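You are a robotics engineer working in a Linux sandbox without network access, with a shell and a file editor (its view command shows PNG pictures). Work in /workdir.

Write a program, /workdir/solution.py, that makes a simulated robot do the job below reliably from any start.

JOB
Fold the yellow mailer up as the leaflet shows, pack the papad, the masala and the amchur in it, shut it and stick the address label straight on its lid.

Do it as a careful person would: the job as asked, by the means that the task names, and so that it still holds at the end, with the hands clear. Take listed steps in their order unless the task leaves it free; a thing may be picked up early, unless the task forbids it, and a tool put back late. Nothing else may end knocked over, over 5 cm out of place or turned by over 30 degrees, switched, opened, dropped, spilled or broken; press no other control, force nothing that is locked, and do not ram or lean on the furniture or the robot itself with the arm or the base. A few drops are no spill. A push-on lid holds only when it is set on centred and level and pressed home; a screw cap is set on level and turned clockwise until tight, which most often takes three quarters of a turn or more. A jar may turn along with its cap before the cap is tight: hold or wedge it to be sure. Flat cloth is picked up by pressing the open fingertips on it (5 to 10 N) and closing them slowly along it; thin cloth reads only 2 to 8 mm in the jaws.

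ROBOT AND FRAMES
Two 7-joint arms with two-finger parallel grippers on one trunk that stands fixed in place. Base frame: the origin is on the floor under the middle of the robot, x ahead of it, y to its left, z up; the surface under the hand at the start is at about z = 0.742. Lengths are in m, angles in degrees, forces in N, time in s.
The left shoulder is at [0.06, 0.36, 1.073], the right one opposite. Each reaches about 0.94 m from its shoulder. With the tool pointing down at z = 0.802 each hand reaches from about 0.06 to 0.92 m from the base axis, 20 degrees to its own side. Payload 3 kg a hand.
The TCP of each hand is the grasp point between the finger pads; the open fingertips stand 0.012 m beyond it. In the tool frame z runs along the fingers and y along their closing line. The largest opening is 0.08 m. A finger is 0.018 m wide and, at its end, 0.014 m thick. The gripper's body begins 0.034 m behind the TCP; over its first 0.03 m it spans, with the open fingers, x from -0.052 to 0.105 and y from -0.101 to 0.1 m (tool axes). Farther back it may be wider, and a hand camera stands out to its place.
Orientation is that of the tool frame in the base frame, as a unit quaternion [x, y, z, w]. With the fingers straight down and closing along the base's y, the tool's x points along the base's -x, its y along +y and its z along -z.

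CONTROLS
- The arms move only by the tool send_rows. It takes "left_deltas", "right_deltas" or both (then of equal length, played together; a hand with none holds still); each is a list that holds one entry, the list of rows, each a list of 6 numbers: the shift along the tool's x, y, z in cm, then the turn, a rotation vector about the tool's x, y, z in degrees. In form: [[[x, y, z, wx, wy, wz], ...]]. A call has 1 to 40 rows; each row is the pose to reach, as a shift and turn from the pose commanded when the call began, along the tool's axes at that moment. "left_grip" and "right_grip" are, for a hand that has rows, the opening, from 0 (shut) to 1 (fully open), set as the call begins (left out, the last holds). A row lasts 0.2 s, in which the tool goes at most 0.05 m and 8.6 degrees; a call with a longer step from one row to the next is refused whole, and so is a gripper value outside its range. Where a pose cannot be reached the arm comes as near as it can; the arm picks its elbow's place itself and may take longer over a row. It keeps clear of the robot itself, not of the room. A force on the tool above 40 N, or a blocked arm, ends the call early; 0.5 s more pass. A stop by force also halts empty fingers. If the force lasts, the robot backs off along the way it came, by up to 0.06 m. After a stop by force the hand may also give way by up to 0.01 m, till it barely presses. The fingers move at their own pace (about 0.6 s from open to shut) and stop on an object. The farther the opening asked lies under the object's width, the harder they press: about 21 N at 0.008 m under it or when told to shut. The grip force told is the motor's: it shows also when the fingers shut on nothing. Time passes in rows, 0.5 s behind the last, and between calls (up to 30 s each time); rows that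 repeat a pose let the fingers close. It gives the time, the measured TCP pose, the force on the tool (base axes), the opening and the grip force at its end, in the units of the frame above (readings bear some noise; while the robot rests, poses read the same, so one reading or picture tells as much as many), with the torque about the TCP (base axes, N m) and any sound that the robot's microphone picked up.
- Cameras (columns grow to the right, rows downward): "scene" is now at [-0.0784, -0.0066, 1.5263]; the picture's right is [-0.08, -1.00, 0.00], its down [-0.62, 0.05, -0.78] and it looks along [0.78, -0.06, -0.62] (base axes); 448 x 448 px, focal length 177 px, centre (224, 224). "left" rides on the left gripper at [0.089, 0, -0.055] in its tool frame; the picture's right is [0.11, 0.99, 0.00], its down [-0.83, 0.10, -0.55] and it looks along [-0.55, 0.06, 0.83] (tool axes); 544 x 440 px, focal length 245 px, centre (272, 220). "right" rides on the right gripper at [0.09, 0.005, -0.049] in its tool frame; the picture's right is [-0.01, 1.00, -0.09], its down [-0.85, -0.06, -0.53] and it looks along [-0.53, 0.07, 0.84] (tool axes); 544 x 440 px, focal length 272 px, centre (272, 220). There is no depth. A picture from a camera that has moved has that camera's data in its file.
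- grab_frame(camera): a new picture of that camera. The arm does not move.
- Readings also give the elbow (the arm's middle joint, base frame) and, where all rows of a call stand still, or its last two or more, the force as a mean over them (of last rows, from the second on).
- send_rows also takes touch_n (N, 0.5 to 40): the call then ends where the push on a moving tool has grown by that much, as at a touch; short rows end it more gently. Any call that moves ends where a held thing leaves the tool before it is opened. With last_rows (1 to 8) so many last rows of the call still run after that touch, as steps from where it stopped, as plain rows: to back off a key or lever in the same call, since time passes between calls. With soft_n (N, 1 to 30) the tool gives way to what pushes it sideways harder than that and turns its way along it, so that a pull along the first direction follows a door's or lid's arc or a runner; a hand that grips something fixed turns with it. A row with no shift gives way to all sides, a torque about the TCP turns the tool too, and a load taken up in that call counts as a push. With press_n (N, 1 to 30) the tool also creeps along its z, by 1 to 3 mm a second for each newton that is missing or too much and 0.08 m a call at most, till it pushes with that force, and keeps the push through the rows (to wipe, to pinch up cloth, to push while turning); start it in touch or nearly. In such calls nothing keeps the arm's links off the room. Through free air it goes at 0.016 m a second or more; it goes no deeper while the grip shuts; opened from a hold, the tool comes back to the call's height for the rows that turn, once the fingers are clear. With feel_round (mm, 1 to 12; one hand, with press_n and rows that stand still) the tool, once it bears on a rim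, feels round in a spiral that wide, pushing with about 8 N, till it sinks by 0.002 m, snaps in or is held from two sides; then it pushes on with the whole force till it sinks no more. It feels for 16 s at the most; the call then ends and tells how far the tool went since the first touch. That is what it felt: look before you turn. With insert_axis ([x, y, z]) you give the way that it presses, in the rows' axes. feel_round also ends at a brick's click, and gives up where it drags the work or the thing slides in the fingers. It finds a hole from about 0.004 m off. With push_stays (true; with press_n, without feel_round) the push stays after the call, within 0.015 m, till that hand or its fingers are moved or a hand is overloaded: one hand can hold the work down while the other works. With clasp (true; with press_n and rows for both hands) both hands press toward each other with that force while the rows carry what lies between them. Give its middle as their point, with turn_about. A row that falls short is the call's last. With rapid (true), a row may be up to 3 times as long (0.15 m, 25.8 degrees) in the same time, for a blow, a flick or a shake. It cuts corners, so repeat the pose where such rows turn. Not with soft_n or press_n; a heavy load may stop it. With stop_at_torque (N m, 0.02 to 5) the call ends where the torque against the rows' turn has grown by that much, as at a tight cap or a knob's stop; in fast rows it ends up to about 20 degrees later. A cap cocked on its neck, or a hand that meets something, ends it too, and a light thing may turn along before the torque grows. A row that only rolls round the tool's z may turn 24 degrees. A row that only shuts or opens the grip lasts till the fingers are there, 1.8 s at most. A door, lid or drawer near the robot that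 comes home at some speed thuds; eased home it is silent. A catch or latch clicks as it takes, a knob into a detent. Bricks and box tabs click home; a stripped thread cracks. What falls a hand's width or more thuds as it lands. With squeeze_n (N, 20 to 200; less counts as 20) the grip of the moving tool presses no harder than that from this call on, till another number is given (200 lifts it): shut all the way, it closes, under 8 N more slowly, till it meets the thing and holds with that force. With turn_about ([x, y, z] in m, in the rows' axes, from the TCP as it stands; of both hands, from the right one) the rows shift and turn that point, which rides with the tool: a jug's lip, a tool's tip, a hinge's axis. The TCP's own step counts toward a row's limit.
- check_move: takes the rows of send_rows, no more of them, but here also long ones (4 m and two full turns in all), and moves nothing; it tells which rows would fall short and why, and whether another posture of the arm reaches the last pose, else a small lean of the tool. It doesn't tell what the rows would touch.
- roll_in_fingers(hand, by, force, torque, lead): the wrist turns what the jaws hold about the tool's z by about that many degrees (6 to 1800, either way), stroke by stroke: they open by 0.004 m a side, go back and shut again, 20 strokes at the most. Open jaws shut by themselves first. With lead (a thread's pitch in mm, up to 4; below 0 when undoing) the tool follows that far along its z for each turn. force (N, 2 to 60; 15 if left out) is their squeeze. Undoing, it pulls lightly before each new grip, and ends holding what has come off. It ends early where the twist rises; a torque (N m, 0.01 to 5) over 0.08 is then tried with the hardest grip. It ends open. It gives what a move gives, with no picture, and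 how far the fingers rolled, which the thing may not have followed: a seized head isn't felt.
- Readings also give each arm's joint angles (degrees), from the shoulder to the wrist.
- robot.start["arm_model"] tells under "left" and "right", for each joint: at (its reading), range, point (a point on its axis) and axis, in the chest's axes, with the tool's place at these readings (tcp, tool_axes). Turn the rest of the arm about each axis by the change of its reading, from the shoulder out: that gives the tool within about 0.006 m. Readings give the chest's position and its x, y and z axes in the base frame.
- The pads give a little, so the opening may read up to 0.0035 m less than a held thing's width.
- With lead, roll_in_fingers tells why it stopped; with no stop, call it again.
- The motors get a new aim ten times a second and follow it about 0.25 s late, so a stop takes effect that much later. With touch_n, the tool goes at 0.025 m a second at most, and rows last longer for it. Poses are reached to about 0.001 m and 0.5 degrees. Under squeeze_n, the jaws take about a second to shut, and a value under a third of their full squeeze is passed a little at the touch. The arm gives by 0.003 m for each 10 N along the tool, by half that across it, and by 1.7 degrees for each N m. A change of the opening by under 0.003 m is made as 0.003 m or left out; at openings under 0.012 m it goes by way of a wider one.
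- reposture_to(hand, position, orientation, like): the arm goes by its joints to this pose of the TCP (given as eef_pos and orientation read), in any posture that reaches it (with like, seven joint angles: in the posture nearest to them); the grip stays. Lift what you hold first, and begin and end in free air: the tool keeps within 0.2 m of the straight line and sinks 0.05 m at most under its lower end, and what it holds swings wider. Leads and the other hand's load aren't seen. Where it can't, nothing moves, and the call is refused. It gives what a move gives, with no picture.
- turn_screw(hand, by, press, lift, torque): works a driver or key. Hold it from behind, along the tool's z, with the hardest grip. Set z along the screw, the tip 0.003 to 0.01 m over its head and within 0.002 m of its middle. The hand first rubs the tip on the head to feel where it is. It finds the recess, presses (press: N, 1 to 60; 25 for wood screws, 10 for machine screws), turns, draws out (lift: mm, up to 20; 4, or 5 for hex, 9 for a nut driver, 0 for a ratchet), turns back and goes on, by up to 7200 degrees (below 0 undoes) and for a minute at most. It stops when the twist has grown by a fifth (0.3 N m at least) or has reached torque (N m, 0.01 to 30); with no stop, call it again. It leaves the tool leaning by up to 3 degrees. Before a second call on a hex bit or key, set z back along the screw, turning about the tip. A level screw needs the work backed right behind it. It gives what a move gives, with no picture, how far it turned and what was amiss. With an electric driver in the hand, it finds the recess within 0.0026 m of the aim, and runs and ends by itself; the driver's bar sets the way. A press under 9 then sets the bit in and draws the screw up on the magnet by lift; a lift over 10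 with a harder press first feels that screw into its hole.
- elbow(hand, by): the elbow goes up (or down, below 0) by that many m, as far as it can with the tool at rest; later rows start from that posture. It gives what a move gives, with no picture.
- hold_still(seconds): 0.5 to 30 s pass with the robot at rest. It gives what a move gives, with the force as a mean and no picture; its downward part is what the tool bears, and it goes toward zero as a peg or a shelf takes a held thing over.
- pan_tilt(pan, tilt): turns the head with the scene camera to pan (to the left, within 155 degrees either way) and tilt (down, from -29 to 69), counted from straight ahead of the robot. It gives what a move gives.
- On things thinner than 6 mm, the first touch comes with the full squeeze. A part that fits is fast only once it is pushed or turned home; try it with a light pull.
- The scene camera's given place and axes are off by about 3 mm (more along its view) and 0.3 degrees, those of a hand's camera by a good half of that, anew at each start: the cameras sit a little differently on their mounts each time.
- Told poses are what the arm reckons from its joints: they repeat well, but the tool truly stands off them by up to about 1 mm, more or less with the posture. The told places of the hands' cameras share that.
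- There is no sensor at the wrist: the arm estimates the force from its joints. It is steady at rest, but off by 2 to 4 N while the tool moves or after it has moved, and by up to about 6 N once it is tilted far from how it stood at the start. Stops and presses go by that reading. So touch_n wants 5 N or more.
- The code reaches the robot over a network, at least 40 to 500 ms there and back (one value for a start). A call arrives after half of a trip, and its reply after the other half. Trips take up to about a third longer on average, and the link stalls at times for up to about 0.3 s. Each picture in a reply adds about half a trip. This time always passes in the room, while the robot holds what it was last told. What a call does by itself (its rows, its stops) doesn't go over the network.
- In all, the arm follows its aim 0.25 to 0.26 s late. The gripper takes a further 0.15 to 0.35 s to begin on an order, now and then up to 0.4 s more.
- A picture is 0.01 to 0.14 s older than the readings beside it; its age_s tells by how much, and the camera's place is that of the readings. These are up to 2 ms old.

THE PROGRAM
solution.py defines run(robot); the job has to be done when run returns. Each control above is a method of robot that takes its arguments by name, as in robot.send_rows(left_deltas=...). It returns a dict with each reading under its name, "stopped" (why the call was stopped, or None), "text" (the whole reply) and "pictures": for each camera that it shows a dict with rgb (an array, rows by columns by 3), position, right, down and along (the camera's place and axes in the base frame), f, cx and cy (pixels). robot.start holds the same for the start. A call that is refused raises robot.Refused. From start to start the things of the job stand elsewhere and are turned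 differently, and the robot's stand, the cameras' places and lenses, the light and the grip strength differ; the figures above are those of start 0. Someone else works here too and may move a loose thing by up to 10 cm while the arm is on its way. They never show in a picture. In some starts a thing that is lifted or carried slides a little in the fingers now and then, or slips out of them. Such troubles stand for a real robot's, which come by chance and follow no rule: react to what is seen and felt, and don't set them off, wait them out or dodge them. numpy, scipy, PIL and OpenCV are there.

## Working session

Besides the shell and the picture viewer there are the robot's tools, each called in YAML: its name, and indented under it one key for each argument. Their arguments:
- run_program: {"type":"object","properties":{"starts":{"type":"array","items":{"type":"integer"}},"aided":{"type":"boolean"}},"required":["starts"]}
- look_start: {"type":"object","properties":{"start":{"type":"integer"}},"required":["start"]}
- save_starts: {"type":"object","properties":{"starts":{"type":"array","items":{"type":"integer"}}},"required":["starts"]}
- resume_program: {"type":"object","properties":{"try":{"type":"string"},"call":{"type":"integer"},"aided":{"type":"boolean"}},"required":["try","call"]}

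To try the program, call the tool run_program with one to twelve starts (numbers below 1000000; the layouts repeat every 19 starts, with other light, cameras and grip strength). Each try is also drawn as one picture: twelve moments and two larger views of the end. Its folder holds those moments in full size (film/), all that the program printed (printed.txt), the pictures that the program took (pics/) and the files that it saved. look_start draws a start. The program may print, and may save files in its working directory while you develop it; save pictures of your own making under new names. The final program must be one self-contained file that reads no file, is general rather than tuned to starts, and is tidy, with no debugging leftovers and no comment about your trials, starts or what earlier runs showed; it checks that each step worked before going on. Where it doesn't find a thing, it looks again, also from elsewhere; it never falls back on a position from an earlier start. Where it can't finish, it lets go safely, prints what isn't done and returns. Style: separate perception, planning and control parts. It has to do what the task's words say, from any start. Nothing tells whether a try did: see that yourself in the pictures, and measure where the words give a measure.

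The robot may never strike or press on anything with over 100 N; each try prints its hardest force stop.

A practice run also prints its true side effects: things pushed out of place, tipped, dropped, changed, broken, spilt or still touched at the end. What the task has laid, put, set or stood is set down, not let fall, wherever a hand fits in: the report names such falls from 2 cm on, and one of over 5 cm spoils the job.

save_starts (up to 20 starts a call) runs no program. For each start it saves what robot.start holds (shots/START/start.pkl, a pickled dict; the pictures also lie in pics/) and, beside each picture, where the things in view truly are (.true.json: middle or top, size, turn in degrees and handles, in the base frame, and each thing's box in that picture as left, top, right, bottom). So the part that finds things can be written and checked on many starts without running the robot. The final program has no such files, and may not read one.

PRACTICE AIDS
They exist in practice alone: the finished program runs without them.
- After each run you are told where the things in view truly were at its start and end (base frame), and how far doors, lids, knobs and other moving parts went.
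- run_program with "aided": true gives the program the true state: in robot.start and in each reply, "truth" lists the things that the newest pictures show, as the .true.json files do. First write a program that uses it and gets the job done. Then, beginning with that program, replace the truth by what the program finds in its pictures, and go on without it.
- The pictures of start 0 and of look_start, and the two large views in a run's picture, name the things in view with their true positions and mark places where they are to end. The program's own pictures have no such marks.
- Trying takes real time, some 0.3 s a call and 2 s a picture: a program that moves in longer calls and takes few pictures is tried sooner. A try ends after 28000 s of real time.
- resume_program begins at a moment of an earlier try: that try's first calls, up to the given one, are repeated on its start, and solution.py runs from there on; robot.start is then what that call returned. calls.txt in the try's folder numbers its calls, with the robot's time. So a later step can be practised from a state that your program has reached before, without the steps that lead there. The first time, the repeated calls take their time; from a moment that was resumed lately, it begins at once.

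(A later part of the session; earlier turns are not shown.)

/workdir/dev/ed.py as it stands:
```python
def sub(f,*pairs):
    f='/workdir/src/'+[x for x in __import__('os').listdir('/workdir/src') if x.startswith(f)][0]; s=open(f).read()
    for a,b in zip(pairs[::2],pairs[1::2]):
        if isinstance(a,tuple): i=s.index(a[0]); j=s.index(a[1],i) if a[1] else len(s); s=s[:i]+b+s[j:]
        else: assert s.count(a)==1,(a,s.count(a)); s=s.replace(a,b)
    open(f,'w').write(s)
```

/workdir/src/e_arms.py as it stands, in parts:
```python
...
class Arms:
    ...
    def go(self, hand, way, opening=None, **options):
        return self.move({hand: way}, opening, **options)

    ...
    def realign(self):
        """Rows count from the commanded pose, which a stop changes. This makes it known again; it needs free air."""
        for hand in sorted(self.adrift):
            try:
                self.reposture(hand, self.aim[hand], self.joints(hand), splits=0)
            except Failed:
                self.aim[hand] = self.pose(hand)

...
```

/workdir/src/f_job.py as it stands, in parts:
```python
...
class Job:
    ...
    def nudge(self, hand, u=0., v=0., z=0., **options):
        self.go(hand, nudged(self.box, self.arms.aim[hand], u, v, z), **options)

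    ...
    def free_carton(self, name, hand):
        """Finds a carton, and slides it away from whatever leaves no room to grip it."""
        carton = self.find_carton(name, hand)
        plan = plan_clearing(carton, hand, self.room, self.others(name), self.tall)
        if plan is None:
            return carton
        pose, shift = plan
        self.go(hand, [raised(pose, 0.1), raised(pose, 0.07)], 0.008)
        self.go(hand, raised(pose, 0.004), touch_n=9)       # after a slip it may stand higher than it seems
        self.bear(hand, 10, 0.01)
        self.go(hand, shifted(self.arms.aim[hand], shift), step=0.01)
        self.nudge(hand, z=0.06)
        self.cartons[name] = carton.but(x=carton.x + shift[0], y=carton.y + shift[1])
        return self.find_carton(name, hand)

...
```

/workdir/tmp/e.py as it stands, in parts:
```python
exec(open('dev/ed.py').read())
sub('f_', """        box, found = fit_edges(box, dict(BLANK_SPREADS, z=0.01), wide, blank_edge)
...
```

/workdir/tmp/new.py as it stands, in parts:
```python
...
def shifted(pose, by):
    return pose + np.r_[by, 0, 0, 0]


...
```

```bash
cd /workdir && cat src/e_arms.py && sed -n 1,226p src/f_job.py
```

```text
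# ======================================================================================
# Control
# ======================================================================================

class Failed(Exception):
    """A step did not work."""


class TooFar(Failed):
    """An arm has come only near to its pose."""


class GaveUp(Exception):
    """A step did not work however often it was tried."""


def gentle_shares(distance, angle, step, swing):
    """Shares of a straight move, one for each row, that start and end gently."""
    distance = max(distance, 1e-6)
    longest = min(step, swing * distance / max(angle, 1e-6))
    if distance <= min(0.012, longest) * (1 + 1e-6):
        return [1.]
    for count in range(2, 9999):
        row = np.arange(count)
        sizes = np.minimum(0.006 + 0.011 * np.minimum(row + 0.6, count - 1 - row), longest)
        if sizes.sum() >= distance * (1 - 1e-6):
            break
    return np.cumsum(sizes) / sizes.sum()


class Arms:
    """Moves the hands through poses of the base frame, and reads the robot's senses."""

    def __init__(self, robot):
        self.robot = robot
        self.reply = robot.hold_still(seconds=0.5)
        self.aim = dict.fromkeys(HANDS, np.zeros(6))
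        self.aim = {hand: self.pose(hand) for hand in HANDS}
        self.mounts = {camera: np.zeros(6) for camera in CAMERAS}
        self.models = {hand: ArmModel(robot.start['arm_model'][hand], self.reply['chest position']) for hand in HANDS}
        self.carrier = None         # the hand that carries something
        self.clicked = False        # whether a click has been heard since this was cleared
        self.moved = HANDS          # the hands that moved last
        self.adrift = set()         # the hands whose aim a stop has made inexact

    def pose(self, hand):
        axes = Rotation.from_quat(self.reply[hand + '_orientation']).as_matrix()
        return pose_of(self.reply[hand + '_eef_pos'], axes, self.aim[hand][3])

    def joints(self, hand):
        return np.array(self.reply[hand + '_joint angles'])

    def force(self, hand):
        return np.array(self.reply[hand + '_force'])

    def opening(self, hand):
        return self.reply[hand + '_gripper_width']

    def squeeze(self, hand):
        return self.reply[hand + '_finger_force']

    def look(self, camera):
        picture = self.robot.grab_frame(camera=camera)['pictures'][camera]
        balls = [hand_balls(self.pose(hand), self.opening(hand)) for hand in HANDS]
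        balls += [self.models[hand].balls(self.joints(hand)) for hand in HANDS]
        return View(camera, picture, self.mounts[camera], np.vstack(balls))

    def wait(self, seconds):
        self.reply = self.robot.hold_still(seconds=seconds)

    def rows(self, hand, poses):
        start, axes = self.aim[hand][:3], tool_axes(self.aim[hand])
        return [np.r_[(pose[:3] - start) @ axes * 100,
                      Rotation.from_matrix(axes.T @ tool_axes(pose)).as_rotvec(degrees=True)].tolist() for pose in poses]

    def path(self, ways, step, swing):
        """The poses of the hands in `ways`, row by row."""
        path = [np.array([self.aim[hand] for hand in ways])]
        ways = [[within_reach(hand, pose) for pose in np.atleast_2d(way)] for hand, way in ways.items()]
        for index in range(max(map(len, ways))):
            start = path[-1]
            change = np.array([way[min(index, len(way) - 1)] for way in ways]) - start
            angle = (np.abs(change[:, 3]) + np.linalg.norm(change[:, 4:], axis=1)).max()
            shares = gentle_shares(np.linalg.norm(change[:, :3], axis=1).max(), angle, step, swing)
            path += [start + share * change for share in shares]
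        return path[1:]

    def move(self, ways, opening=None, step=0.04, swing=8., hold=0, **options):
        """Takes each hand in `ways` through its poses. Returns whether a touch that was asked for ended the move."""
        path = self.path(ways, step, swing)
        path, restarts, self.moved = np.array(path + path[-1:] * hold), 0, list(ways)
        while len(path):
            turned = np.abs(path[:40] - [self.aim[hand] for hand in ways])[..., 3:].sum(-1).max(-1)
            count = np.cumprod(turned < 150).sum()
            order = dict(options)
            for index, hand in enumerate(ways):
                order[hand + '_deltas'] = [self.rows(hand, path[:count, index])]
                if opening is not None and hand != self.carrier:
                    order[hand + '_grip'] = float(np.clip(opening / JAWS, 0, 1))
            try:
                self.reply = self.robot.send_rows(**order)
            except self.robot.Refused as refusal:
                raise Failed(refusal) from None
            self.aim.update(zip(ways, path[count - 1]))
            stopped, self.clicked = self.reply['stopped'], self.clicked or 'click' in self.reply.get('heard', '')
            short = [int(re.search(r'\d+', text).group()) for key, text in self.reply.items() if 'out of reach' in key]
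            if not (stopped or short):
                path = path[count:]
                continue
            self.aim.update({hand: self.pose(hand) for hand in ways})
            self.adrift.update(HANDS if stopped else ways)
            if stopped and len(ways) == 1:
                self.press_again(OTHER[self.moved[0]], stopped)
            restarts += 1
            if not stopped:
                done = min(short) + restarts // 2
            elif 'held thing' in stopped and self.carrier:
                self.carrier = None
                raise Failed(stopped)
            elif 'held thing' in stopped:       # a panel has slid out from between the pads
                apart = np.abs(path[:count] - [self.aim[hand] for hand in ways]) @ np.repeat((1, 0.001), 3)
                done = apart.sum(1).argmin()
            elif 'touch_n' in options:
                return True
            else:
                raise Failed(stopped)
            if restarts > 8:
                raise Failed(stopped) if stopped else TooFar('an arm does not reach')
            path = np.array(self.path(dict(zip(ways, path[done:].swapaxes(0, 1))), step, swing))
        return False

    def press_again(self, hand, stopped):
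        """A stop also relaxes the hand that only held the work down. Unless it was the cause, it takes up its push again."""
        pressing, self.aim[hand] = self.aim[hand], self.pose(hand)
        if hand + ' hand' not in stopped and self.aim[hand][2] - pressing[2] > 0.002:
            self.go(hand, pressing, step=0.002)
            self.moved = [OTHER[hand]]

    def go(self, hand, way, opening=None, **options):
        return self.move({hand: way}, opening, **options)

    def reposture(self, hand, pose, joints, splits=2):
        """Takes an arm by its joints to a pose and posture; where the robot finds no way, in several parts."""
        if joints is None:
            raise Failed('an arm does not reach')
        try:
            self.reply = self.robot.reposture_to(hand=hand, position=pose[:3].tolist(), like=joints.tolist(),
                                                 orientation=Rotation.from_matrix(tool_axes(pose)).as_quat().tolist())
            self.aim[hand] = pose.copy()
            self.adrift.discard(hand)
        except self.robot.Refused as refusal:
            if not splits:
                raise Failed(refusal) from None
            model, mean = self.models[hand], (self.joints(hand) + joints) / 2
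            half = pose_of(raised((self.aim[hand] + pose) / 2, 0.04)[:3], model.place(mean)[2], pose[3])
            self.reposture(hand, half, model.reach(half, mean), splits - 1)
            self.reposture(hand, pose, joints, splits - 1)

    def realign(self):
        """Rows count from the commanded pose, which a stop changes. This makes it known again; it needs free air."""
        for hand in sorted(self.adrift):
            try:
                self.reposture(hand, self.aim[hand], self.joints(hand), splits=0)
            except Failed:
                self.aim[hand] = self.pose(hand)

    def usual_joints(self, hand, pose, out):
        """The joint angles for a pose with the wrist unwound and the elbow so far outward, or None."""
        near = np.array([20 - 400 * out, 25, 400 * out, 125, 0, 50, SIGN[hand] * (bearing(hand, pose) - pose[3])])
        return self.models[hand].reach(pose, near, -SIGN[hand] * out)

    def settle(self, hand, goal, out):
        """Takes, in free air, the posture from which the arm arrives at a pose with its elbow so far outward."""
        wanted = self.usual_joints(hand, goal, out)
        for pose in np.linspace(goal, self.aim[hand], 10):
            wanted = None if wanted is None else self.models[hand].reach(pose, wanted)
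        if wanted is not None and np.abs(wanted - self.joints(hand)).max() > 6:
            with contextlib.suppress(Failed):
                self.reposture(hand, self.aim[hand], wanted)


TRIES = 3
CARTON_TRIES = 8                        # a carton may slip or be moved more than once, and is easily taken again
FORCE_LIMIT = 40                        # at which the robot stops a move, N
STIFFNESS = 3000                        # of an arm along its tool, N/m
ELBOW_OUT = 0.14                        # an elbow that stands outward keeps the wrist off the other arm
USUAL_BLANK = Mailer(0, 0, 0.742, 0, 0.178, 0.107, 0.058)
BLANK_SPREADS = dict(x=0.03, y=0.03, yaw=8, length=0.015, width=0.006, height=0.005)


class Job:
    """The steps of the job. Each begins by looking where things are, and ends by checking what it did."""

    def __init__(self, robot):
        self.robot, self.arms = robot, Arms(robot)
        self.go = self.arms.go
        self.box = self.room = self.label = None
        self.stations = None        # where the mailer is in the two stages of the work: x, y, yaw
        self.carried = None         # the carton that was last taken and not let go
        self.roll = None            # which way round the hand holds the label
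        self.troubled = False       # whether something went wrong in the last step
        self.cartons, self.views, self.surveys = {}, [], itertools.count()

    @property
    def station(self):
        return self.stations[int(stands(self.box))]

    @property
    def tall(self):
        """The parts of the mailer that a hand near the table has to keep clear of."""
        return [self.box, standing_lid(self.box)] if stands(self.box) else []

    # ---- Small moves

    def nudge(self, hand, u=0., v=0., z=0., **options):
        self.go(hand, nudged(self.box, self.arms.aim[hand], u, v, z), **options)

    def jaws(self, hand, opening, **options):
        self.go(hand, self.arms.aim[hand], opening, hold=1, **options)

    def press(self, hand, pose, opening=JAWS, force=18, over=0.08):
        self.go(hand, [raised(pose, over), raised(pose, 0.004)], opening)
        self.go(hand, raised(pose, -force / STIFFNESS), step=0.0015)

    def bear(self, hand, force, play=0.004):
        """Goes down till the hand presses with about this force, but not if it sinks by more than `play`."""
        lowest = self.arms.pose(hand)[2] - play
        for _ in range(7):
            missing = force - self.arms.force(hand)[2]
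            if missing < 0.2 * force:
                return
            if self.arms.pose(hand)[2] < lowest:
                break
            self.nudge(hand, z=-max(0.0025, missing / STIFFNESS), step=0.002)
        raise Failed('found nothing to hold down')

    def hold_floor(self, u, over=0.08):
        self.press('left', floor_hold(self.box, 'left', u), force=20, over=over)
        self.nudge('left', v=-0.003)
        self.bear('left', 26)

    def hold_wall(self, hand, u, **stance):
        pose = wall_hold(self.box, hand, u, **stance)
        self.go(hand, [raised(pose, 0.03), raised(pose, 0.005)], JAWS)
        self.bear(hand, 6 + max(self.arms.force(hand)[2], 0), 0.01)      # the reading may be off in free air
        self.nudge(hand, v=0.0025, step=0.002)
        self.bear(hand, 20)

    def leave_wall(self, hand):
        self.go(hand, [raised(self.arms.aim[hand], 0.03), standby_pose(self.box, hand)])

    def feel_edge(self, hand, pose_at):
        """Moves a finger along pose_at(distance) till a panel's edge holds it back. Returns that distance."""
        way, done = unit(pose_at(0.01)[:3] - pose_at(0)[:3]), -0.007
        for distance in (0.0025, 0.005, 0.0075):
            self.go(hand, [pose_at(part) for part in np.arange(distance, done + 1e-4, -0.0025)[::-1]])
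            done, reached = distance, (self.arms.pose(hand) - pose_at(0))[:3] @ way
            if distance - reached > 0.0015:
                return reached - 0.0003
        raise Failed('felt no edge')

    def feel_table(self, hand, pose, opening=None):
        """Sets the fingertips on the table. Returns how much higher than reckoned it is; beyond its edge, hardly any."""
        self.go(hand, [raised(pose, z) for z in (0.04, 0.004, 0.001, -0.0015, -0.0038)], opening)
        z = self.arms.pose(hand)[2] - pose[2] + 0.0002
        if z < -0.0029:
            z = 0
            self.go(hand, raised(pose, z))
        return z

    # ---- Looking

    def survey(self):
        """Finds and measures the blank, corrects the cameras by it, and finds everything else on the table."""
        arms, aside = self.arms, 0.04 * next(self.surveys)
        box, fit = find_blank(arms.look('scene'), USUAL_BLANK, BLANK_SPREADS)
        middle = box.to_base((0, 0.05, 0)) if fit > 0.5 else np.array([0.6, 0, box.z])
        above = {hand: np.array([min(middle[0] - 0.03, 0.6) - aside, middle[1] - s * (0.25 + aside), box.z + 0.36, 0, 15, 0])
                 for hand, s in SIGN.items()}
        arms.move(above, JAWS)
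        self.robot.pan_tilt(pan=math.degrees(math.atan2(middle[1], middle[0])), tilt=50)
        wide = [arms.look(camera) for camera in CAMERAS]
        box, fit = max((find_blank(view, USUAL_BLANK, BLANK_SPREADS) for view in wide), key=lambda found: found[1])
        if fit < 0.6:
            raise Failed('the flat mailer is not to be seen')
        box, _ = fit_edges(box, dict(BLANK_SPREADS, z=0.01), wide[:2], blank_edge)
        views, feeler = list(wide), min(HANDS, key=lambda hand: abs(np.linalg.norm(box.origin[:2] - shoulder(hand)) - 0.55))
        self.go('right', shifted(above['right'], (0, -0.1, 0)))
        for hand, s in SIGN.items():
            for pose in measuring_poses(box, hand):
                self.go(hand, pose)
                views.append(arms.look(hand))
            if hand == feeler:
                touch = tip_pose(box.origin + CARD * UP, bearing(hand, box.origin))
                self.go(hand, [raised(touch, 0.04), raised(touch, 0.012)], 0)
                if not self.go(hand, raised(touch, -0.015), step=0.0012, touch_n=7):
                    raise Failed('felt no table')
                box = box.but(z=tip_of(arms.pose(hand))[2] - CARD + 0.0003)
                self.go(hand, raised(touch, 0.2))
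            self.go(hand, shifted(above[hand], (0, -0.1 * s, -0.1)), JAWS)
        self.box, found = fit_edges(box, BLANK_SPREADS, views, blank_edge, mounts=CAMERAS)
        if quality(found) < 0.7:
            for mount in arms.mounts.values():
                mount[:] = 0
            raise Failed('the pictures of the mailer do not agree')
        table = find_table(wide[:2], self.box)
        self.label, fit = find_label(wide[:2], table)
        self.room = Room(table, find_leaflet(wide, table), feeder_under(self.label))
        self.cartons = find_cartons(wide[:2], table, (self.room.leaflet, self.room.feeder))
        if fit < 0.5 or len(self.cartons) < len(CARTONS):
            raise Failed('the label or a carton is not to be seen')

    def track(self, **expected):
        """Looks where the mailer is now; `expected` are hinge angles that should have changed."""
        self.views = [self.arms.look(camera) for camera in CAMERAS]
        box, fit = follow_mailer(self.box.but(**expected), self.views, expected)
        if fit < 0.42:
            raise Failed('the mailer is not where it was')
        self.box = box
        return box

    def watch(self, ahead=0., **expected):
        """Takes both hands high above the mailer's sides, and looks at it from there, or else from higher up.

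        Unless they go `ahead`, their cameras see the standing front wall edge-on.
        """
        poses = {hand: nudged(self.box, self.watch_pose(hand), v=ahead) for hand in HANDS}
        self.arms.move(poses, JAWS)
        self.arms.realign()
        with contextlib.suppress(Failed):
            return self.track(**expected)
        self.arms.move({hand: raised(pose, 0.1) for hand, pose in poses.items()})
        self.box = search_place(self.box.but(**expected), [self.arms.look(hand) for hand in HANDS], 0.28, 60)
        return self.track(**expected)

    def watch_pose(self, hand):
        return watch_pose(self.box.but(yaw=self.station[2]), hand)

    def unwind(self, hand):
        """Takes an arm, by its joints, from any posture in free air to where it watches."""
        self.arms.reposture(hand, self.watch_pose(hand), self.arms.usual_joints(hand, self.watch_pose(hand), 0))

    def ready(self, left=ELBOW_OUT, right=ELBOW_OUT):
        """Sets the elbows, and brings both hands down from where they watch."""
        poses = {hand: standby_pose(self.box, hand) for hand in HANDS}
        for hand, out in zip(HANDS, (left, right)):
            self.arms.settle(hand, poses[hand], out)
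        self.arms.move(poses, JAWS)
        return self.track()

    def folded(self, slack=10, **hinges):
        """Whether hinges are seen to rest near these angles. After trouble, they have to be seen clearly."""
        box = self.watch(0.06 * ('front' in hinges), **hinges)
        return all(box.get(name) > angle - slack and panel_quality(box, self.views, name) > 0.6 * self.troubled
                   for name, angle in hinges.items())

    def rolled(self, hand):
        """Whether a side wall has clicked home and is seen to stay up."""
        if self.arms.clicked:
            parts = 'outer', 'rim', 'inner', 'front_ear', 'back_ear'
            self.box = self.box.but(front=89, back=88, **{f'{hand}_{part}': 90 for part in parts})
        self.box = find_side(self.watch(), self.views, hand)
        return self.box.get(hand + '_outer') > 80

    def packed(self, name):
        """Whether a carton is seen in the box, or else was let go in it and is not seen beside it."""
        box = self.watch()
        finds = [find_cartons([view], self.room.table, (), box.origin, 0.12, CARD) for view in self.views[:2]]
        seen = [found[name] for found in finds if name in found] or [self.cartons[name]]
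        return any(box.gap(carton.origin) < -0.02 for carton in seen)

    def shut(self):
        """Whether the lid is seen to stay down."""
        box = self.watch(lid=90)
        down = lid_is_shut(box, self.views)
        self.box = box.but(lid=90, flap=90) if down else find_open_lid(box.but(flap=76), self.views)
        return down

    def labelled(self):
        """Whether the label has been pressed all over and is seen straight on the lid."""
        box = self.watch()
        label, fit = fit_label(self.views[:2], label_place(box))
        return not self.troubled and fit > 0.4 and abs(wrap(label.yaw - box.yaw)) < 6

    def find_carton(self, name, hand):
        """Looks for a carton from above where it last was, then from higher up and all over the table."""
        last, room = self.cartons[name].origin, self.room
        spots = [room.table.to_base((SIGN[hand] * 0.3, v, 0)) for v in (0.1, -0.15)]
        for point, twist, height in [(last, 0, 0.14), (last, -30, 0.25)] + [(spot, 0, 0.36) for spot in [last] + spots]:
            with contextlib.suppress(TooFar):
                self.go(hand, raised_clear(carton_watch_pose(point, hand, twist, height), room, self.tall), JAWS)
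            self.views = [self.arms.look(hand)]
            found = find_cartons(self.views, room.table, (room.leaflet, room.feeder), point, 1.15 * height)
            if name in found:
                self.cartons.update(found)
                return found[name]
        raise Failed(f'the {name} is not to be seen')

    # ---- Making room

    def others(self, name):
        """The cartons that the fingers may meet beside this one."""
        level = self.cartons[name].z + GRIP_HEIGHT
        return [carton for key, carton in self.cartons.items() if key != name and carton.z + carton.height > level]
```

```bash
cd /workdir && sed -n 290,672p src/f_job.py; cat src/g_run.py
```

```text
    def park(self, name, hand, place):
        self.go(OTHER[hand], aside_pose(self.box, OTHER[hand]))
        self.go(hand, raised(self.take(name, hand), 0.035))
        self.set_down(place)

    def make_room(self):
        """Chooses where the mailer is to be folded, and puts aside the cartons that lie in the way."""
        _, self.stations, moves = plan_layout(self.box, self.room, self.cartons)
        for move in moves:
            self.attempt(f'put the {move[0]} aside', partial(self.park, *move), tries=CARTON_TRIES)

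    def slide(self, ways_at):
        """Presses on the mailer with both hands and takes it along their ways, which ways_at(height) gives.

        Returns the index of the poses that they reached.
        """
        for hand, way in ways_at(0.13).items():
            self.arms.settle(hand, way[0], ELBOW_OUT)
        for height, step in ((0.13, 0.04), (0.008, 0.04), (0.0015, 0.0015)):
            self.arms.move({hand: way[0] for hand, way in ways_at(height).items()}, 0.008, step)
        ways = ways_at(0.0015)
        with contextlib.suppress(Failed):
            self.arms.move({hand: way[1:] for hand, way in ways.items()}, step=0.003)      # any faster, the fingers judder
        reached = sum(np.linalg.norm((way - self.arms.aim[hand])[:, :2], axis=1) for hand, way in ways.items()).argmin()
        self.arms.move({hand: raised(self.arms.aim[hand], 0.09) for hand in HANDS})
        return reached

    def drag(self):
        """Slides the mailer to its station with both hands."""
        for _ in range(7):
            box, station = self.watch(), self.station
            slack = 1.5 if stands(box) else 1
            if np.linalg.norm(box.origin[:2] - station[:2]) < 0.01 * slack and abs(wrap(box.yaw - station[2])) < 3.5 * slack:
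                return
            way = np.vstack([(box.x, box.y, box.yaw), plan_drag(box, station, self.room, self.cartons)])
            way = way[np.abs(way[:, 2] - box.yaw) < 70][:41]
            x, y, yaw = way[self.slide(partial(drag_poses, box, way))]
            self.box = box.but(x=x, y=y, yaw=wrap(box.yaw + 0.85 * (yaw - box.yaw)))
            self.robot.pan_tilt(pan=math.degrees(math.atan2(y, x)), tilt=50)
        raise Failed('the mailer does not slide into place')

    # ---- Folding

    def pry(self, hand, pose_at, radius, bite, top):
        """Lifts a flat panel by friction on its edge, so far that it stays a little off the table."""
        z = self.feel_table(hand, pose_at(0, radius + 0.007))
        radius -= self.feel_edge(hand, lambda distance: pose_at(0, radius - distance, z))
        scale = 0.055 / radius
        self.go(hand, [pose_at(angle, radius - bite, z)
                       for angle in (2 * scale, 6 * scale, *np.arange(12 * scale, top, 7 * scale), top)])
        self.go(hand, [pose_at(angle, radius - bite * angle / top, z) for angle in (top - 8, top - 16, top - 24)]
                + [pose_at(top - 24, radius + 0.02, z)])

    def fold_front(self):
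        box = self.ready(right=0.2)
        self.go('right', at(box, (0.1, -0.2, 0.1), 90), JAWS)
        if box.get('front') < 6:
            self.hold_floor(-0.035)
            self.pry('right', *front_pry(box), bite=0.0038, top=35)
            self.nudge('left', z=0.018)
            box = self.track(front=12)
            if box.get('front') < 3:
                raise Failed('the front wall did not lift')
        self.hold_floor(0.012 - box.length / 2, 0.01 if box.get('front') < 20 else 0.08)
        self.go('right', nudged(box, front_pose(box, 5), v=-0.008), step=0.01)
        self.go('right', [front_pose(box, angle) for angle in range(5, 91, 5)])
        self.box = box.but(front=86)
        box = self.track()
        self.go('right', [front_pose(box, angle) for angle in range(95, 146, 5)])
        self.arms.wait(11)
        self.go('right', [front_pose(box, angle) for angle in range(140, 49, -10)])
        self.nudge('right', 0.06, 0, 0.09)
        self.nudge('left', v=0.01, z=0.085)

    def fold_back(self):
        """First so far that the lid's weight cannot tip the mailer; then, held from the side, all the way."""
        box = self.ready()
        self.go('left', at(box, (-0.2, 0.15, 0.1), -71), 0)
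        if box.get('back') < 36:
            self.press('right', floor_hold(box, 'right', box.length / 2 - 0.035))
            box = self.track(back=4)        # unless it is held down, a half creased blank rocks onto its lid
            if box.get('back') < 4:
                self.pry('left', *back_pry(box), bite=0.003, top=38)
            way = [back_pose(box, angle) for angle in range(2, 87, 4) if angle > box.get('back') - 8]
            self.go('left', [nudged(box, way[0], v=0.02, z=0.035), nudged(box, way[0], v=0.008)] + way)
            self.arms.wait(9)
            self.go('left', [back_pose(box, angle) for angle in range(80, 31, -8)])
            self.go('right', [raised(self.arms.aim['right'], 0.02), at(box, (0.19, -0.005, 0.03)), at(box, (0.19, 0, 0.08), 90)])
            box = self.track(back=42)
            if box.get('back') < 22:
                raise Failed('the back wall did not rise')
        self.press('right', panel_hold(box, 'right', 90, 10), 0.068, 16)
        self.go('left', [back_pose(box, angle) for angle in range(30, 151, 4)])
        self.arms.wait(11)
        self.go('left', [back_pose(box, angle) for angle in range(146, 57, -8)])
        self.nudge('left', -0.1, 0.01)
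        self.nudge('right', z=0.09)
        self.go('left', raised(standby_pose(box, 'left'), 0.04))

    def swing_ear(self, hand, wall):
        box, s = self.box, SIGN[hand]
        first = ear_pose(box, hand, wall, -12)
        beside = nudged(box, first, u=s * 0.045, z=0.025)
        self.go(hand, [beside, first], JAWS)
        self.go(hand, [ear_pose(box, hand, wall, angle) for angle in (*np.linspace(-5, 61, 10), *range(70, 141, 10))])
        self.arms.wait(8)
        self.go(hand, [ear_pose(box, hand, wall, angle) for angle in range(126, 65, -12)])
        self.go(hand, [nudged(box, self.arms.aim[hand], u=s * 0.07, z=0.01), beside])

    def fold_ear(self, hand, wall):
        box = self.ready(left=0. if hand == 'left' else ELBOW_OUT)
        if hand == 'left':
            self.press('right', panel_hold(box, 'right'), 0.064, 25, 0.07)
            self.swing_ear(hand, wall)
            self.nudge('right', z=0.1)
        elif wall == 'back':
            pose = crease_hold(box, 'left')
            way = [nudged(box, pose, v=-0.012, z=0.085), nudged(box, pose, v=-0.008, z=0.012)]
            self.go('left', way)
            self.press('left', pose, force=25, over=0.004)
            self.swing_ear(hand, wall)
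            self.go('left', way[::-1] + [standby_pose(box, 'left')])
        else:
            self.hold_wall('left', 0.03)
            self.swing_ear(hand, wall)
            self.leave_wall('left')
        self.go(hand, standby_pose(box, hand))

    def roll_side(self, hand):
        """Raises a side wall and rolls it over the ears, till its tab clicks into the floor."""
        s, holder = SIGN[hand], OTHER[hand]
        self.hold_wall(holder, self.ready(left=0. if hand == 'left' else ELBOW_OUT).length / 2 - 0.028)
        box, self.arms.clicked = self.track(), False
        hinge = box.length / 2
        if box.get(hand + '_outer') > 20:
            strokes = [righting_way(box, hand), side_strokes(box, hand, hinge)[-1]]
        else:
            z = self.feel_table(hand, side_pose(box, hand, hinge, bite=-0.007), side_opening(box))
            with contextlib.suppress(Failed):       # once it has been lifted, the edge stands off the table
                hinge -= self.feel_edge(hand, lambda bite: raised(side_pose(box, hand, hinge, bite=bite), z))
            strokes = side_strokes(box, hand, hinge)
            strokes[0] = [raised(pose, z) for pose in strokes[0]]
        for stroke in strokes:
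            self.go(hand, stroke, side_opening(box))
        self.go(hand, at(box, (s * (hinge - 0.0115), SIDE_V, box.height - 0.032)), 0.028, step=0.002, hold=2)
        if box.get(holder + '_outer') < 45:
            self.nudge(holder, v=0.005, step=0.002)
        else:
            self.leave_wall(holder)
        self.lock(hand, s * (hinge - RIM / 2))
        if not self.arms.clicked:
            self.go(hand, sum(side_strokes(box, hand, hinge)[2:], [])[::-1], side_opening(box))
            raise Failed(f'the {hand} wall does not click home')
        u = box.to_local(self.arms.pose(hand)[:3])[0] - s * 0.005
        self.go(hand, lock_pose(box, hand, u, 0.006), 0.036)
        self.go(hand, lock_pose(box, hand, u, 0.075))
        self.leave_wall(holder)
        self.go(hand, standby_pose(box, hand), JAWS)

    def push(self, hand, pose, opening=None, **options):
        """Presses toward a pose as far as the force limit allows, unless the tab has clicked. Returns the force."""
        with contextlib.suppress(Failed):
            if not self.arms.clicked:
                self.go(hand, pose, opening, **options)
            return np.linalg.norm(self.arms.force(hand))
        return FORCE_LIMIT

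    def lock(self, hand, u):
        """Pinches the double wall, then presses its rim down with the palm while the fingers loosely guide it.

        Friction lets the tab go only a little way each time, so both are repeated till it clicks.
        """
        box, arms, depth = self.box, self.arms, 0.0065
        for opening in (0.0132, 0.0136, 0.013, 0.014, 0.0132, 0.0146, 0.0128, 0.0138, 0.0134, 0.015):
            self.push(hand, lock_pose(box, hand, u, 0.013), 0, step=0.002, hold=6)
            u, pinched = box.to_local(arms.pose(hand)[:3])[0], arms.opening(hand)
            if arms.clicked or pinched < 0.0055:
                return
            self.push(hand, lock_pose(box, hand, u, 0.013), max(opening, pinched + 0.0035), hold=4)
            for lean in (10, 12, 10, 12, 13, 14):
                self.push(hand, lock_pose(box, hand, u, 0.005, lean), step=0.003, swing=2)
                if pinched >= 0.0115:
                    break
                force = self.push(hand, lock_pose(box, hand, u, -depth, lean), step=0.0015, hold=3)
                depth = min(depth + np.clip((31 - force) / STIFFNESS, -0.002, 0.002), 0.014)
                if arms.squeeze(hand) > 12:
                    break
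            self.push(hand, arms.aim[hand], arms.opening(hand) + 0.005, hold=1)
            self.push(hand, lock_pose(box, hand, u, 0.013), step=0.004, swing=3)

    # ---- Packing and shutting

    def pack(self, name):
        hand, index = packing_hand(self.box, self.cartons[name]), list(CARTONS).index(name)
        s, box = SIGN[hand], self.ready()
        self.go(OTHER[hand], nudged(box, standby_pose(box, OTHER[hand]), u=-s * 0.06))
        self.go(hand, [raised(pose, 0.08) for pose in way_round(box, self.room, hand, grip_pose(self.cartons[name], hand))[:0:-1]])
        way = way_round(box, self.room, hand, self.take(name, hand))
        self.go(hand, way + [packing_pose(box, GRIP_BACK, s * 0.18, box.height + 0.035, -0.05)])
        box = self.track()
        places = plan_packing(box, [self.cartons[key].width for key in CARTONS], index)
        u = places[0][0]
        self.go(hand, [packing_pose(box, GRIP_BACK, u, box.height + z, v) for z, v in ((0.035, -0.02), (0.012, 0))])
        self.go(hand, [packing_pose(box, GRIP_BACK, *place) for place in places], step=0.008)
        self.let_go(hand, self.cartons[name].width + 0.005)
        u = places[-1][0]
        self.cartons[name] = self.cartons[name].but(**dict(zip('xy', box.to_base((u, 0, 0)))))
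        self.go(hand, [packing_pose(box, GRIP_BACK, u, box.height + z, v) for z, v in ((0.02, 0), (0.05, -0.02))])
        self.go(hand, standby_pose(box, hand), JAWS)

    def fold_wing(self, hand):
        s, holder = SIGN[hand], OTHER[hand]
        if hand == 'right':
            self.ready(left=0.2)
            self.hold_wall(holder, 0.035, back=18)
        else:                                   # turned away from the wing that is already folded in
            self.ready(0., 0.)
            self.hold_wall(holder, 0.035, back=16, aside=10, twist=-15)
        box = self.track()
        first = wing_pose(box, hand, 0, 0.012)
        self.go(hand, [nudged(box, first, u=s * 0.035), first], JAWS)
        self.go(hand, [wing_pose(box, hand, angle) for angle in (*range(0, 40, 8), *range(40, 131, 10), 138, 143, 147, 151, 155)])
        self.arms.wait(9)
        self.go(hand, [wing_pose(box, hand, angle) for angle in range(126, 65, -12)])
        self.nudge(hand, u=s * 0.05)
        self.leave_wall(holder)
        self.go(hand, standby_pose(box, hand))

    def fold_flap(self):
        self.hold_wall('left', self.ready(left=0.2).length / 2 - 0.017, back=14, twist=26)
        box = self.track()
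        bent = box.get('flap') > 15
        rest = (box.get('lid'), box.get('flap')) if bent else (2, 0)
        first = flap_pose(box, *rest, 0.03)
        self.go('right', [nudged(box, first, u=0.14), first, flap_pose(box, *rest, 0.006)], 0)
        lower = 0 if bent else self.feel_edge('right', lambda depth: flap_pose(box, *rest, -0.001 - depth)) + 0.0005
        bending, leaving = flap_ways(box.but(z=box.z - lower), *rest)
        self.go('right', bending)
        self.arms.wait(9)
        self.go('right', leaving)
        self.nudge('right', z=0.03)
        self.leave_wall('left')

    def tuck(self):
        box = self.ready()
        (first, *bending), (pinch, *lowering) = knee_ways(box, 0.056, 0.04)
        self.go('right', [nudged(box, first, u=u, z=z) for u, z in ((0.2, 0.03), (0, 0.03), (0, 0.003))], 0.056)
        self.go('right', bending)
        self.go('right', pinch, 0.04, step=0.002, hold=2)
        self.go('right', lowering)
        self.go('right', tuck_way(box, 0.04), step=0.003, swing=3)
        self.nudge('right', v=-0.002, z=0.06)
        self.jaws('right', 0)
        shut = at(box, (0, 0.02 - box.width / 2, box.height + 0.002), 90)
        self.go('right', [raised(shut, 0.006), shut], step=0.004)
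        self.arms.wait(4)
        self.nudge('right', z=0.08)

    # ---- Labelling

    def turn_box(self):
        change = plan_turning(self.arms.models['right'], self.box, self.room)
        if change:
            self.slide(partial(turning_poses, self.box, change))
            self.box = self.box.but(yaw=self.box.yaw + 0.8 * change)
            self.watch()

    def take_label(self):
        """Peels the label off its feeder by the end that stands out."""
        box, arms, views = self.ready(), self.arms, []
        for twist in (-35, 35):
            self.go('right', carton_watch_pose(self.label.origin, 'right', twist, 0.12))
            views.append(arms.look('right'))
        label, fit = fit_label(views, self.label, (8, 5, 3, 2, 1.3, 1))
        if fit < 0.6:
            self.label = max(find_label(views, self.room.table), (self.label, 0.6), key=lambda found: found[1])[0]
            raise Failed('the label is not where it was')
        cost, self.roll, (high, before, grip, lifted), taking = plan_label(arms.models['right'], label, box, self.room)
        if math.isinf(cost):
            raise Failed('the label is out of reach')
        self.nudge('right', z=0.06)
        upright = arms.aim['right'], arms.joints('right')
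        arms.reposture('right', high, taking)
        self.go('right', [before, grip], 0.028)
        with contextlib.suppress(Failed):       # the jolt as the label comes away may count as an overload
            self.go('right', [raised(grip, z) for z in (0, 0.002, 0.006)], 0, hold=2)
        self.go('right', lifted, 0, step=0.015)
        arms.carrier = 'right'
        arms.reposture('right', *upright)
        if fit_label([arms.look('right')], label)[1] > 0.7:
            arms.carrier = None
            raise Failed('the label stayed on its feeder')
        self.go('right', self.watch_pose('right'))

    def lay_label(self):
        """Lays the label's far end on the lid, and holds it there with the left hand while the right lets go."""
        box, arms = self.box, self.arms
        high, low, *way = label_lay_way(box, self.roll)
        arms.reposture('right', high, plan_laying(arms.models['right'], box, self.room, self.roll)[1])
        self.go('left', [at(box, (-0.2, 0, 0.14), -110), nudged(box, dab_pose(box, 0.05, 0.05, 18), u=-0.1)], 0)
        self.go('right', low)
        if np.linalg.norm(self.track().origin - box.origin) > 0.006:
            raise Failed('the mailer has moved')
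        held, fit = find_held_label(self.views[0].within(*label_frame(box, low)), LABEL_GRIP)
        correction = label_correction(box, low, held) * (fit > 0.6 and abs(held.yaw) > 4)
        self.go('right', way + correction)
        self.go('left', [dab_pose(box, 0.03, 0.03, 20), dab_pose(box, 0.022, 0.008, 20)])
        self.go('left', dab_pose(box, 0.022, 0, 20), step=0.002)
        arms.carrier = None
        for pose, step, hold in zip(label_leave_way(box, self.roll), (0.003, 0.0015, 0.003, 0.03), (3, 0, 0, 0)):
            with contextlib.suppress(Failed):
                self.go('right', pose + correction, 0.006, step=step, hold=hold)

    def press_label(self):
        box = self.box
        with contextlib.suppress(Failed):
            self.unwind('right')
        self.go('right', self.watch_pose('right'))
        for v in np.linspace(0.028, -0.028, 5):
            self.go('left', [raised(self.arms.aim['left'], 0.012), dab_pose(box, v, 0.012), dab_pose(box, v, 0.003)], 0.012)
            self.go('left', dab_pose(box, v, -0.003), step=0.002)
        self.go('left', [dab_pose(box, 0, 0.05), at(box, (-0.2, 0, 0.14), -140)])

    # ---- The whole job

    def withdraw(self):
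        """Lifts the hands off the work, first the one that moved last while the other still holds it down."""
        level = (self.box or USUAL_BLANK).z + 0.27
        for hands, most in ((self.arms.moved, 0.07), (HANDS, 0.12)):
            poses = {hand: self.arms.aim[hand] for hand in hands}
            with contextlib.suppress(Failed):
                self.arms.move({hand: raised(pose, np.clip(level - pose[2], 0, most)) for hand, pose in poses.items()}, step=0.015)
        if self.stations is None:
            return
        for hand in sorted(HANDS, key=lambda hand: SIGN[hand] * (self.watch_pose(hand) - self.arms.aim[hand])[1]):
            try:
                self.go(hand, self.watch_pose(hand), JAWS)
            except Failed:
                with contextlib.suppress(Failed):
                    self.unwind(hand)
        self.arms.realign()

    def attempt(self, title, step, worked=None, tries=TRIES):
        """Does a step till `worked` says that it has. Steps without such a check fail by themselves."""
        for _ in range(tries):
            try:
                self.troubled = False
                step()
                if worked is None:
                    return
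            except Failed as error:
                self.troubled = True
                print(f'While trying to {title}: {error}')
                self.note_slip()
                self.withdraw()
            with contextlib.suppress(Failed):
                if worked is not None and worked():
                    return
        raise GaveUp(title)

    def steps(self):
        """The steps in the leaflet's order: what each does, the action, its check, and how often it is tried."""
        yield 'find the things', self.survey
        yield 'make room', self.make_room
        yield 'slide the mailer into reach', self.drag
        yield 'fold up the front wall', self.fold_front, partial(self.folded, front=82)
        yield 'fold up the back wall', self.fold_back, partial(self.folded, back=82, lid=4)
        yield 'slide the mailer to where its sides are free', self.drag
        for hand, wall in itertools.product(HANDS[::-1], ('back', 'front')):
            yield (f'fold in the {hand} {wall} ear', partial(self.fold_ear, hand, wall),
                   partial(self.folded, 14, **{f'{hand}_{wall}_ear': 81}))
        for hand in HANDS:
            yield f'roll the {hand} wall over', partial(self.roll_side, hand), partial(self.rolled, hand)
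        for name in CARTONS:
            yield f'pack the {name}', partial(self.pack, name), partial(self.packed, name), CARTON_TRIES
        for hand in HANDS[::-1]:
            yield f'fold in the {hand} wing', partial(self.fold_wing, hand), partial(self.folded, **{hand + '_wing': 91})
        yield 'fold the flap', self.fold_flap, partial(self.folded, 16, flap=76, lid=9)
        yield 'shut the lid', self.tuck, self.shut
        yield 'turn the box for labelling', self.turn_box
        yield 'take the label', self.take_label, lambda: self.arms.carrier
        yield 'lay the label on the lid', self.lay_label
        yield 'press the label on straight', self.press_label, self.labelled


def run(robot):
    job = Job(robot)
    steps = list(job.steps())
    try:
        while steps:
            job.attempt(*steps[0])
            del steps[0]
        print('The mailer is folded, packed, shut and labelled.')
    except GaveUp:
        with contextlib.suppress(Failed):
            job.put_back()
        job.withdraw()
        print('Not done:', '; '.join(title for title, *_ in steps))
```

```bash
cd /workdir && python3 - <<'EOF'
exec(open('dev/ed.py').read())
sub('f_', """        self.go(hand, shifted(self.arms.aim[hand], shift), step=0.01)
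        self.nudge(hand, z=0.06)
""", """        self.go(hand, shifted(self.arms.aim[hand], shift), step=0.003, touch_n=20)
        self.nudge(hand, z=0.06)
        self.arms.realign()
""")
EOF
cat dev/x_stack.py; cat dev/mk.sh; cat tmp/sk.sh; grep -n "def plan_clearing" -A25 src/*.py
```

```text
def custom(job):
    job.attempt('find',job.survey)
    _,job.stations,_m=plan_layout(job.box,job.room,job.cartons)
    rng=np.random.default_rng(int(job.robot.start['left_eef_pos'][0]*1e5))
    def tr(n):
        t=job.robot.T.get(n); return n+' '+str(np.round(t['centre'],3))+f" yaw{t['yaw']} tilt{t['tilt']}" if t else ''
    for top,low,off in (('papad','amchur',0.008),('amchur','masala',0.013),('masala','papad',0.026),('papad','masala',0.034)):
        hand='left'; log('== stack',top,'on',low,off,'@',job.robot.n)
        try:
            job.go('right',aside_pose(job.box,'right')); under=job.find_carton(low,hand); home=job.find_carton(top,hand)
            side=np.sign(under.to_local(home.origin)[1]); p=under.to_base((rng.uniform(-.015,.015),side*off,0))
            place=home.but(x=p[0],y=p[1],z=under.z+0.0195+0.012,yaw=under.yaw+rng.uniform(-90,90))
            job.attempt('stack',partial(job.park,top,hand,place)); job.cartons[top]=job.cartons[top].but(z=under.z)
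            job.withdraw(); job.arms.look('left'); log('  ',tr(top),'|',tr(low))
            job.attempt('unstack',partial(job.park,top,hand,home),tries=5); job.arms.look('left'); log('  OK @',job.robot.n,tr(top),'home',home.origin.round(3),round(home.yaw),'|',tr(low))
        except (Failed,GaveUp) as e: log('FAILED',e,tr(top),'|',tr(low)); return
#!/bin/bash
# mk.sh TRUTH FIRST LAST FROM
cd /workdir; (cat src/[a-f]_*.py dev/spy.py; echo "TRUTH,FIRST,LAST,FROM=${1:-0},${2:-0},${3:-99},'$4'"; cat dev/x_job.py $X) > solution.py; python3 -m py_compile solution.py
for d in runs/$1_start*; do echo "--- $d"; grep -v "^\[[0-9]*\] \(watch\|ready\)\|survey+" $d/log.txt | sed 's/While trying to //; s/the force on the tool passed its limit at/F/; s/the force on the tool changed.*/touch/; s/\(OK @ [0-9]*\).*/\1/' | grep -v "^!! [a-z]*: stopped" | cut -c1-150; done
src/d_2layout.py:175:def plan_clearing(carton, hand, room, others, tall):
src/d_2layout.py-176-    """Where the hand has no room to grip a carton: the pose for pressing on its top, and the shift that frees it."""
src/d_2layout.py-177-    def lack(shift, wanted):
src/d_2layout.py-178-        place = carton.but(x=carton.x + shift[0], y=carton.y + shift[1])
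src/d_2layout.py-179-        fingers = finger_room(place, place.width + 0.008, others)
src/d_2layout.py-180-        return grip_cost(place, hand, room, tall) + (shortfall(fingers, wanted) / 0.002) ** 2
src/d_2layout.py-181-
src/d_2layout.py-182-    def cost(shift):
src/d_2layout.py-183-        outline = np.linspace(carton.corners(), np.roll(carton.corners(), 1, 0), 6).reshape(-1, 3)
src/d_2layout.py-184-        swept = np.linspace(outline, outline + shift, 8)
src/d_2layout.py-185-        gaps = np.min([block.gap(swept) for block in (*others, *tall, room.feeder, room.leaflet)], (0, 2))
src/d_2layout.py-186-        nearer = shortfall(gaps.min(), min(gaps[0], 0.006)) + shortfall(-room.table.gap(swept[-1]).max(), 0.01)
src/d_2layout.py-187-        return lack(shift, 0.02) + (nearer / 0.001) ** 2 + np.linalg.norm(shift) / 0.04
src/d_2layout.py-188-
src/d_2layout.py-189-    shift = min(lift(plane_grid((-0.105, -0.105), (0.11, 0.11), 0.015).reshape(-1, 2), 0), key=cost)
src/d_2layout.py-190-    if lack(0 * shift, 0.006) < cost(shift) + 3:
src/d_2layout.py-191-        return None
src/d_2layout.py-192-    poses = [tip_pose(carton.origin + carton.height * UP, bearing(hand, carton.origin) + twist) for twist in (0, -35, 35, -70, 70)]
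src/d_2layout.py-193-    return max(poses, key=lambda pose: min(hand_gap(pose, 0, room, tall), 0.02)), shift
src/d_2layout.py-194-
src/d_2layout.py-195-
src/d_2layout.py-196-def packing_hand(box, carton):
src/d_2layout.py-197-    return 'right' if box.to_local(carton.origin)[0] > 0 else 'left'
src/d_2layout.py-198-
src/d_2layout.py-199-
src/d_2layout.py-200-def standing_lid(box):
```

```bash
cd /workdir && X=dev/x_stack.py dev/mk.sh 0 0 99 && echo ok
```

```text
ok
```

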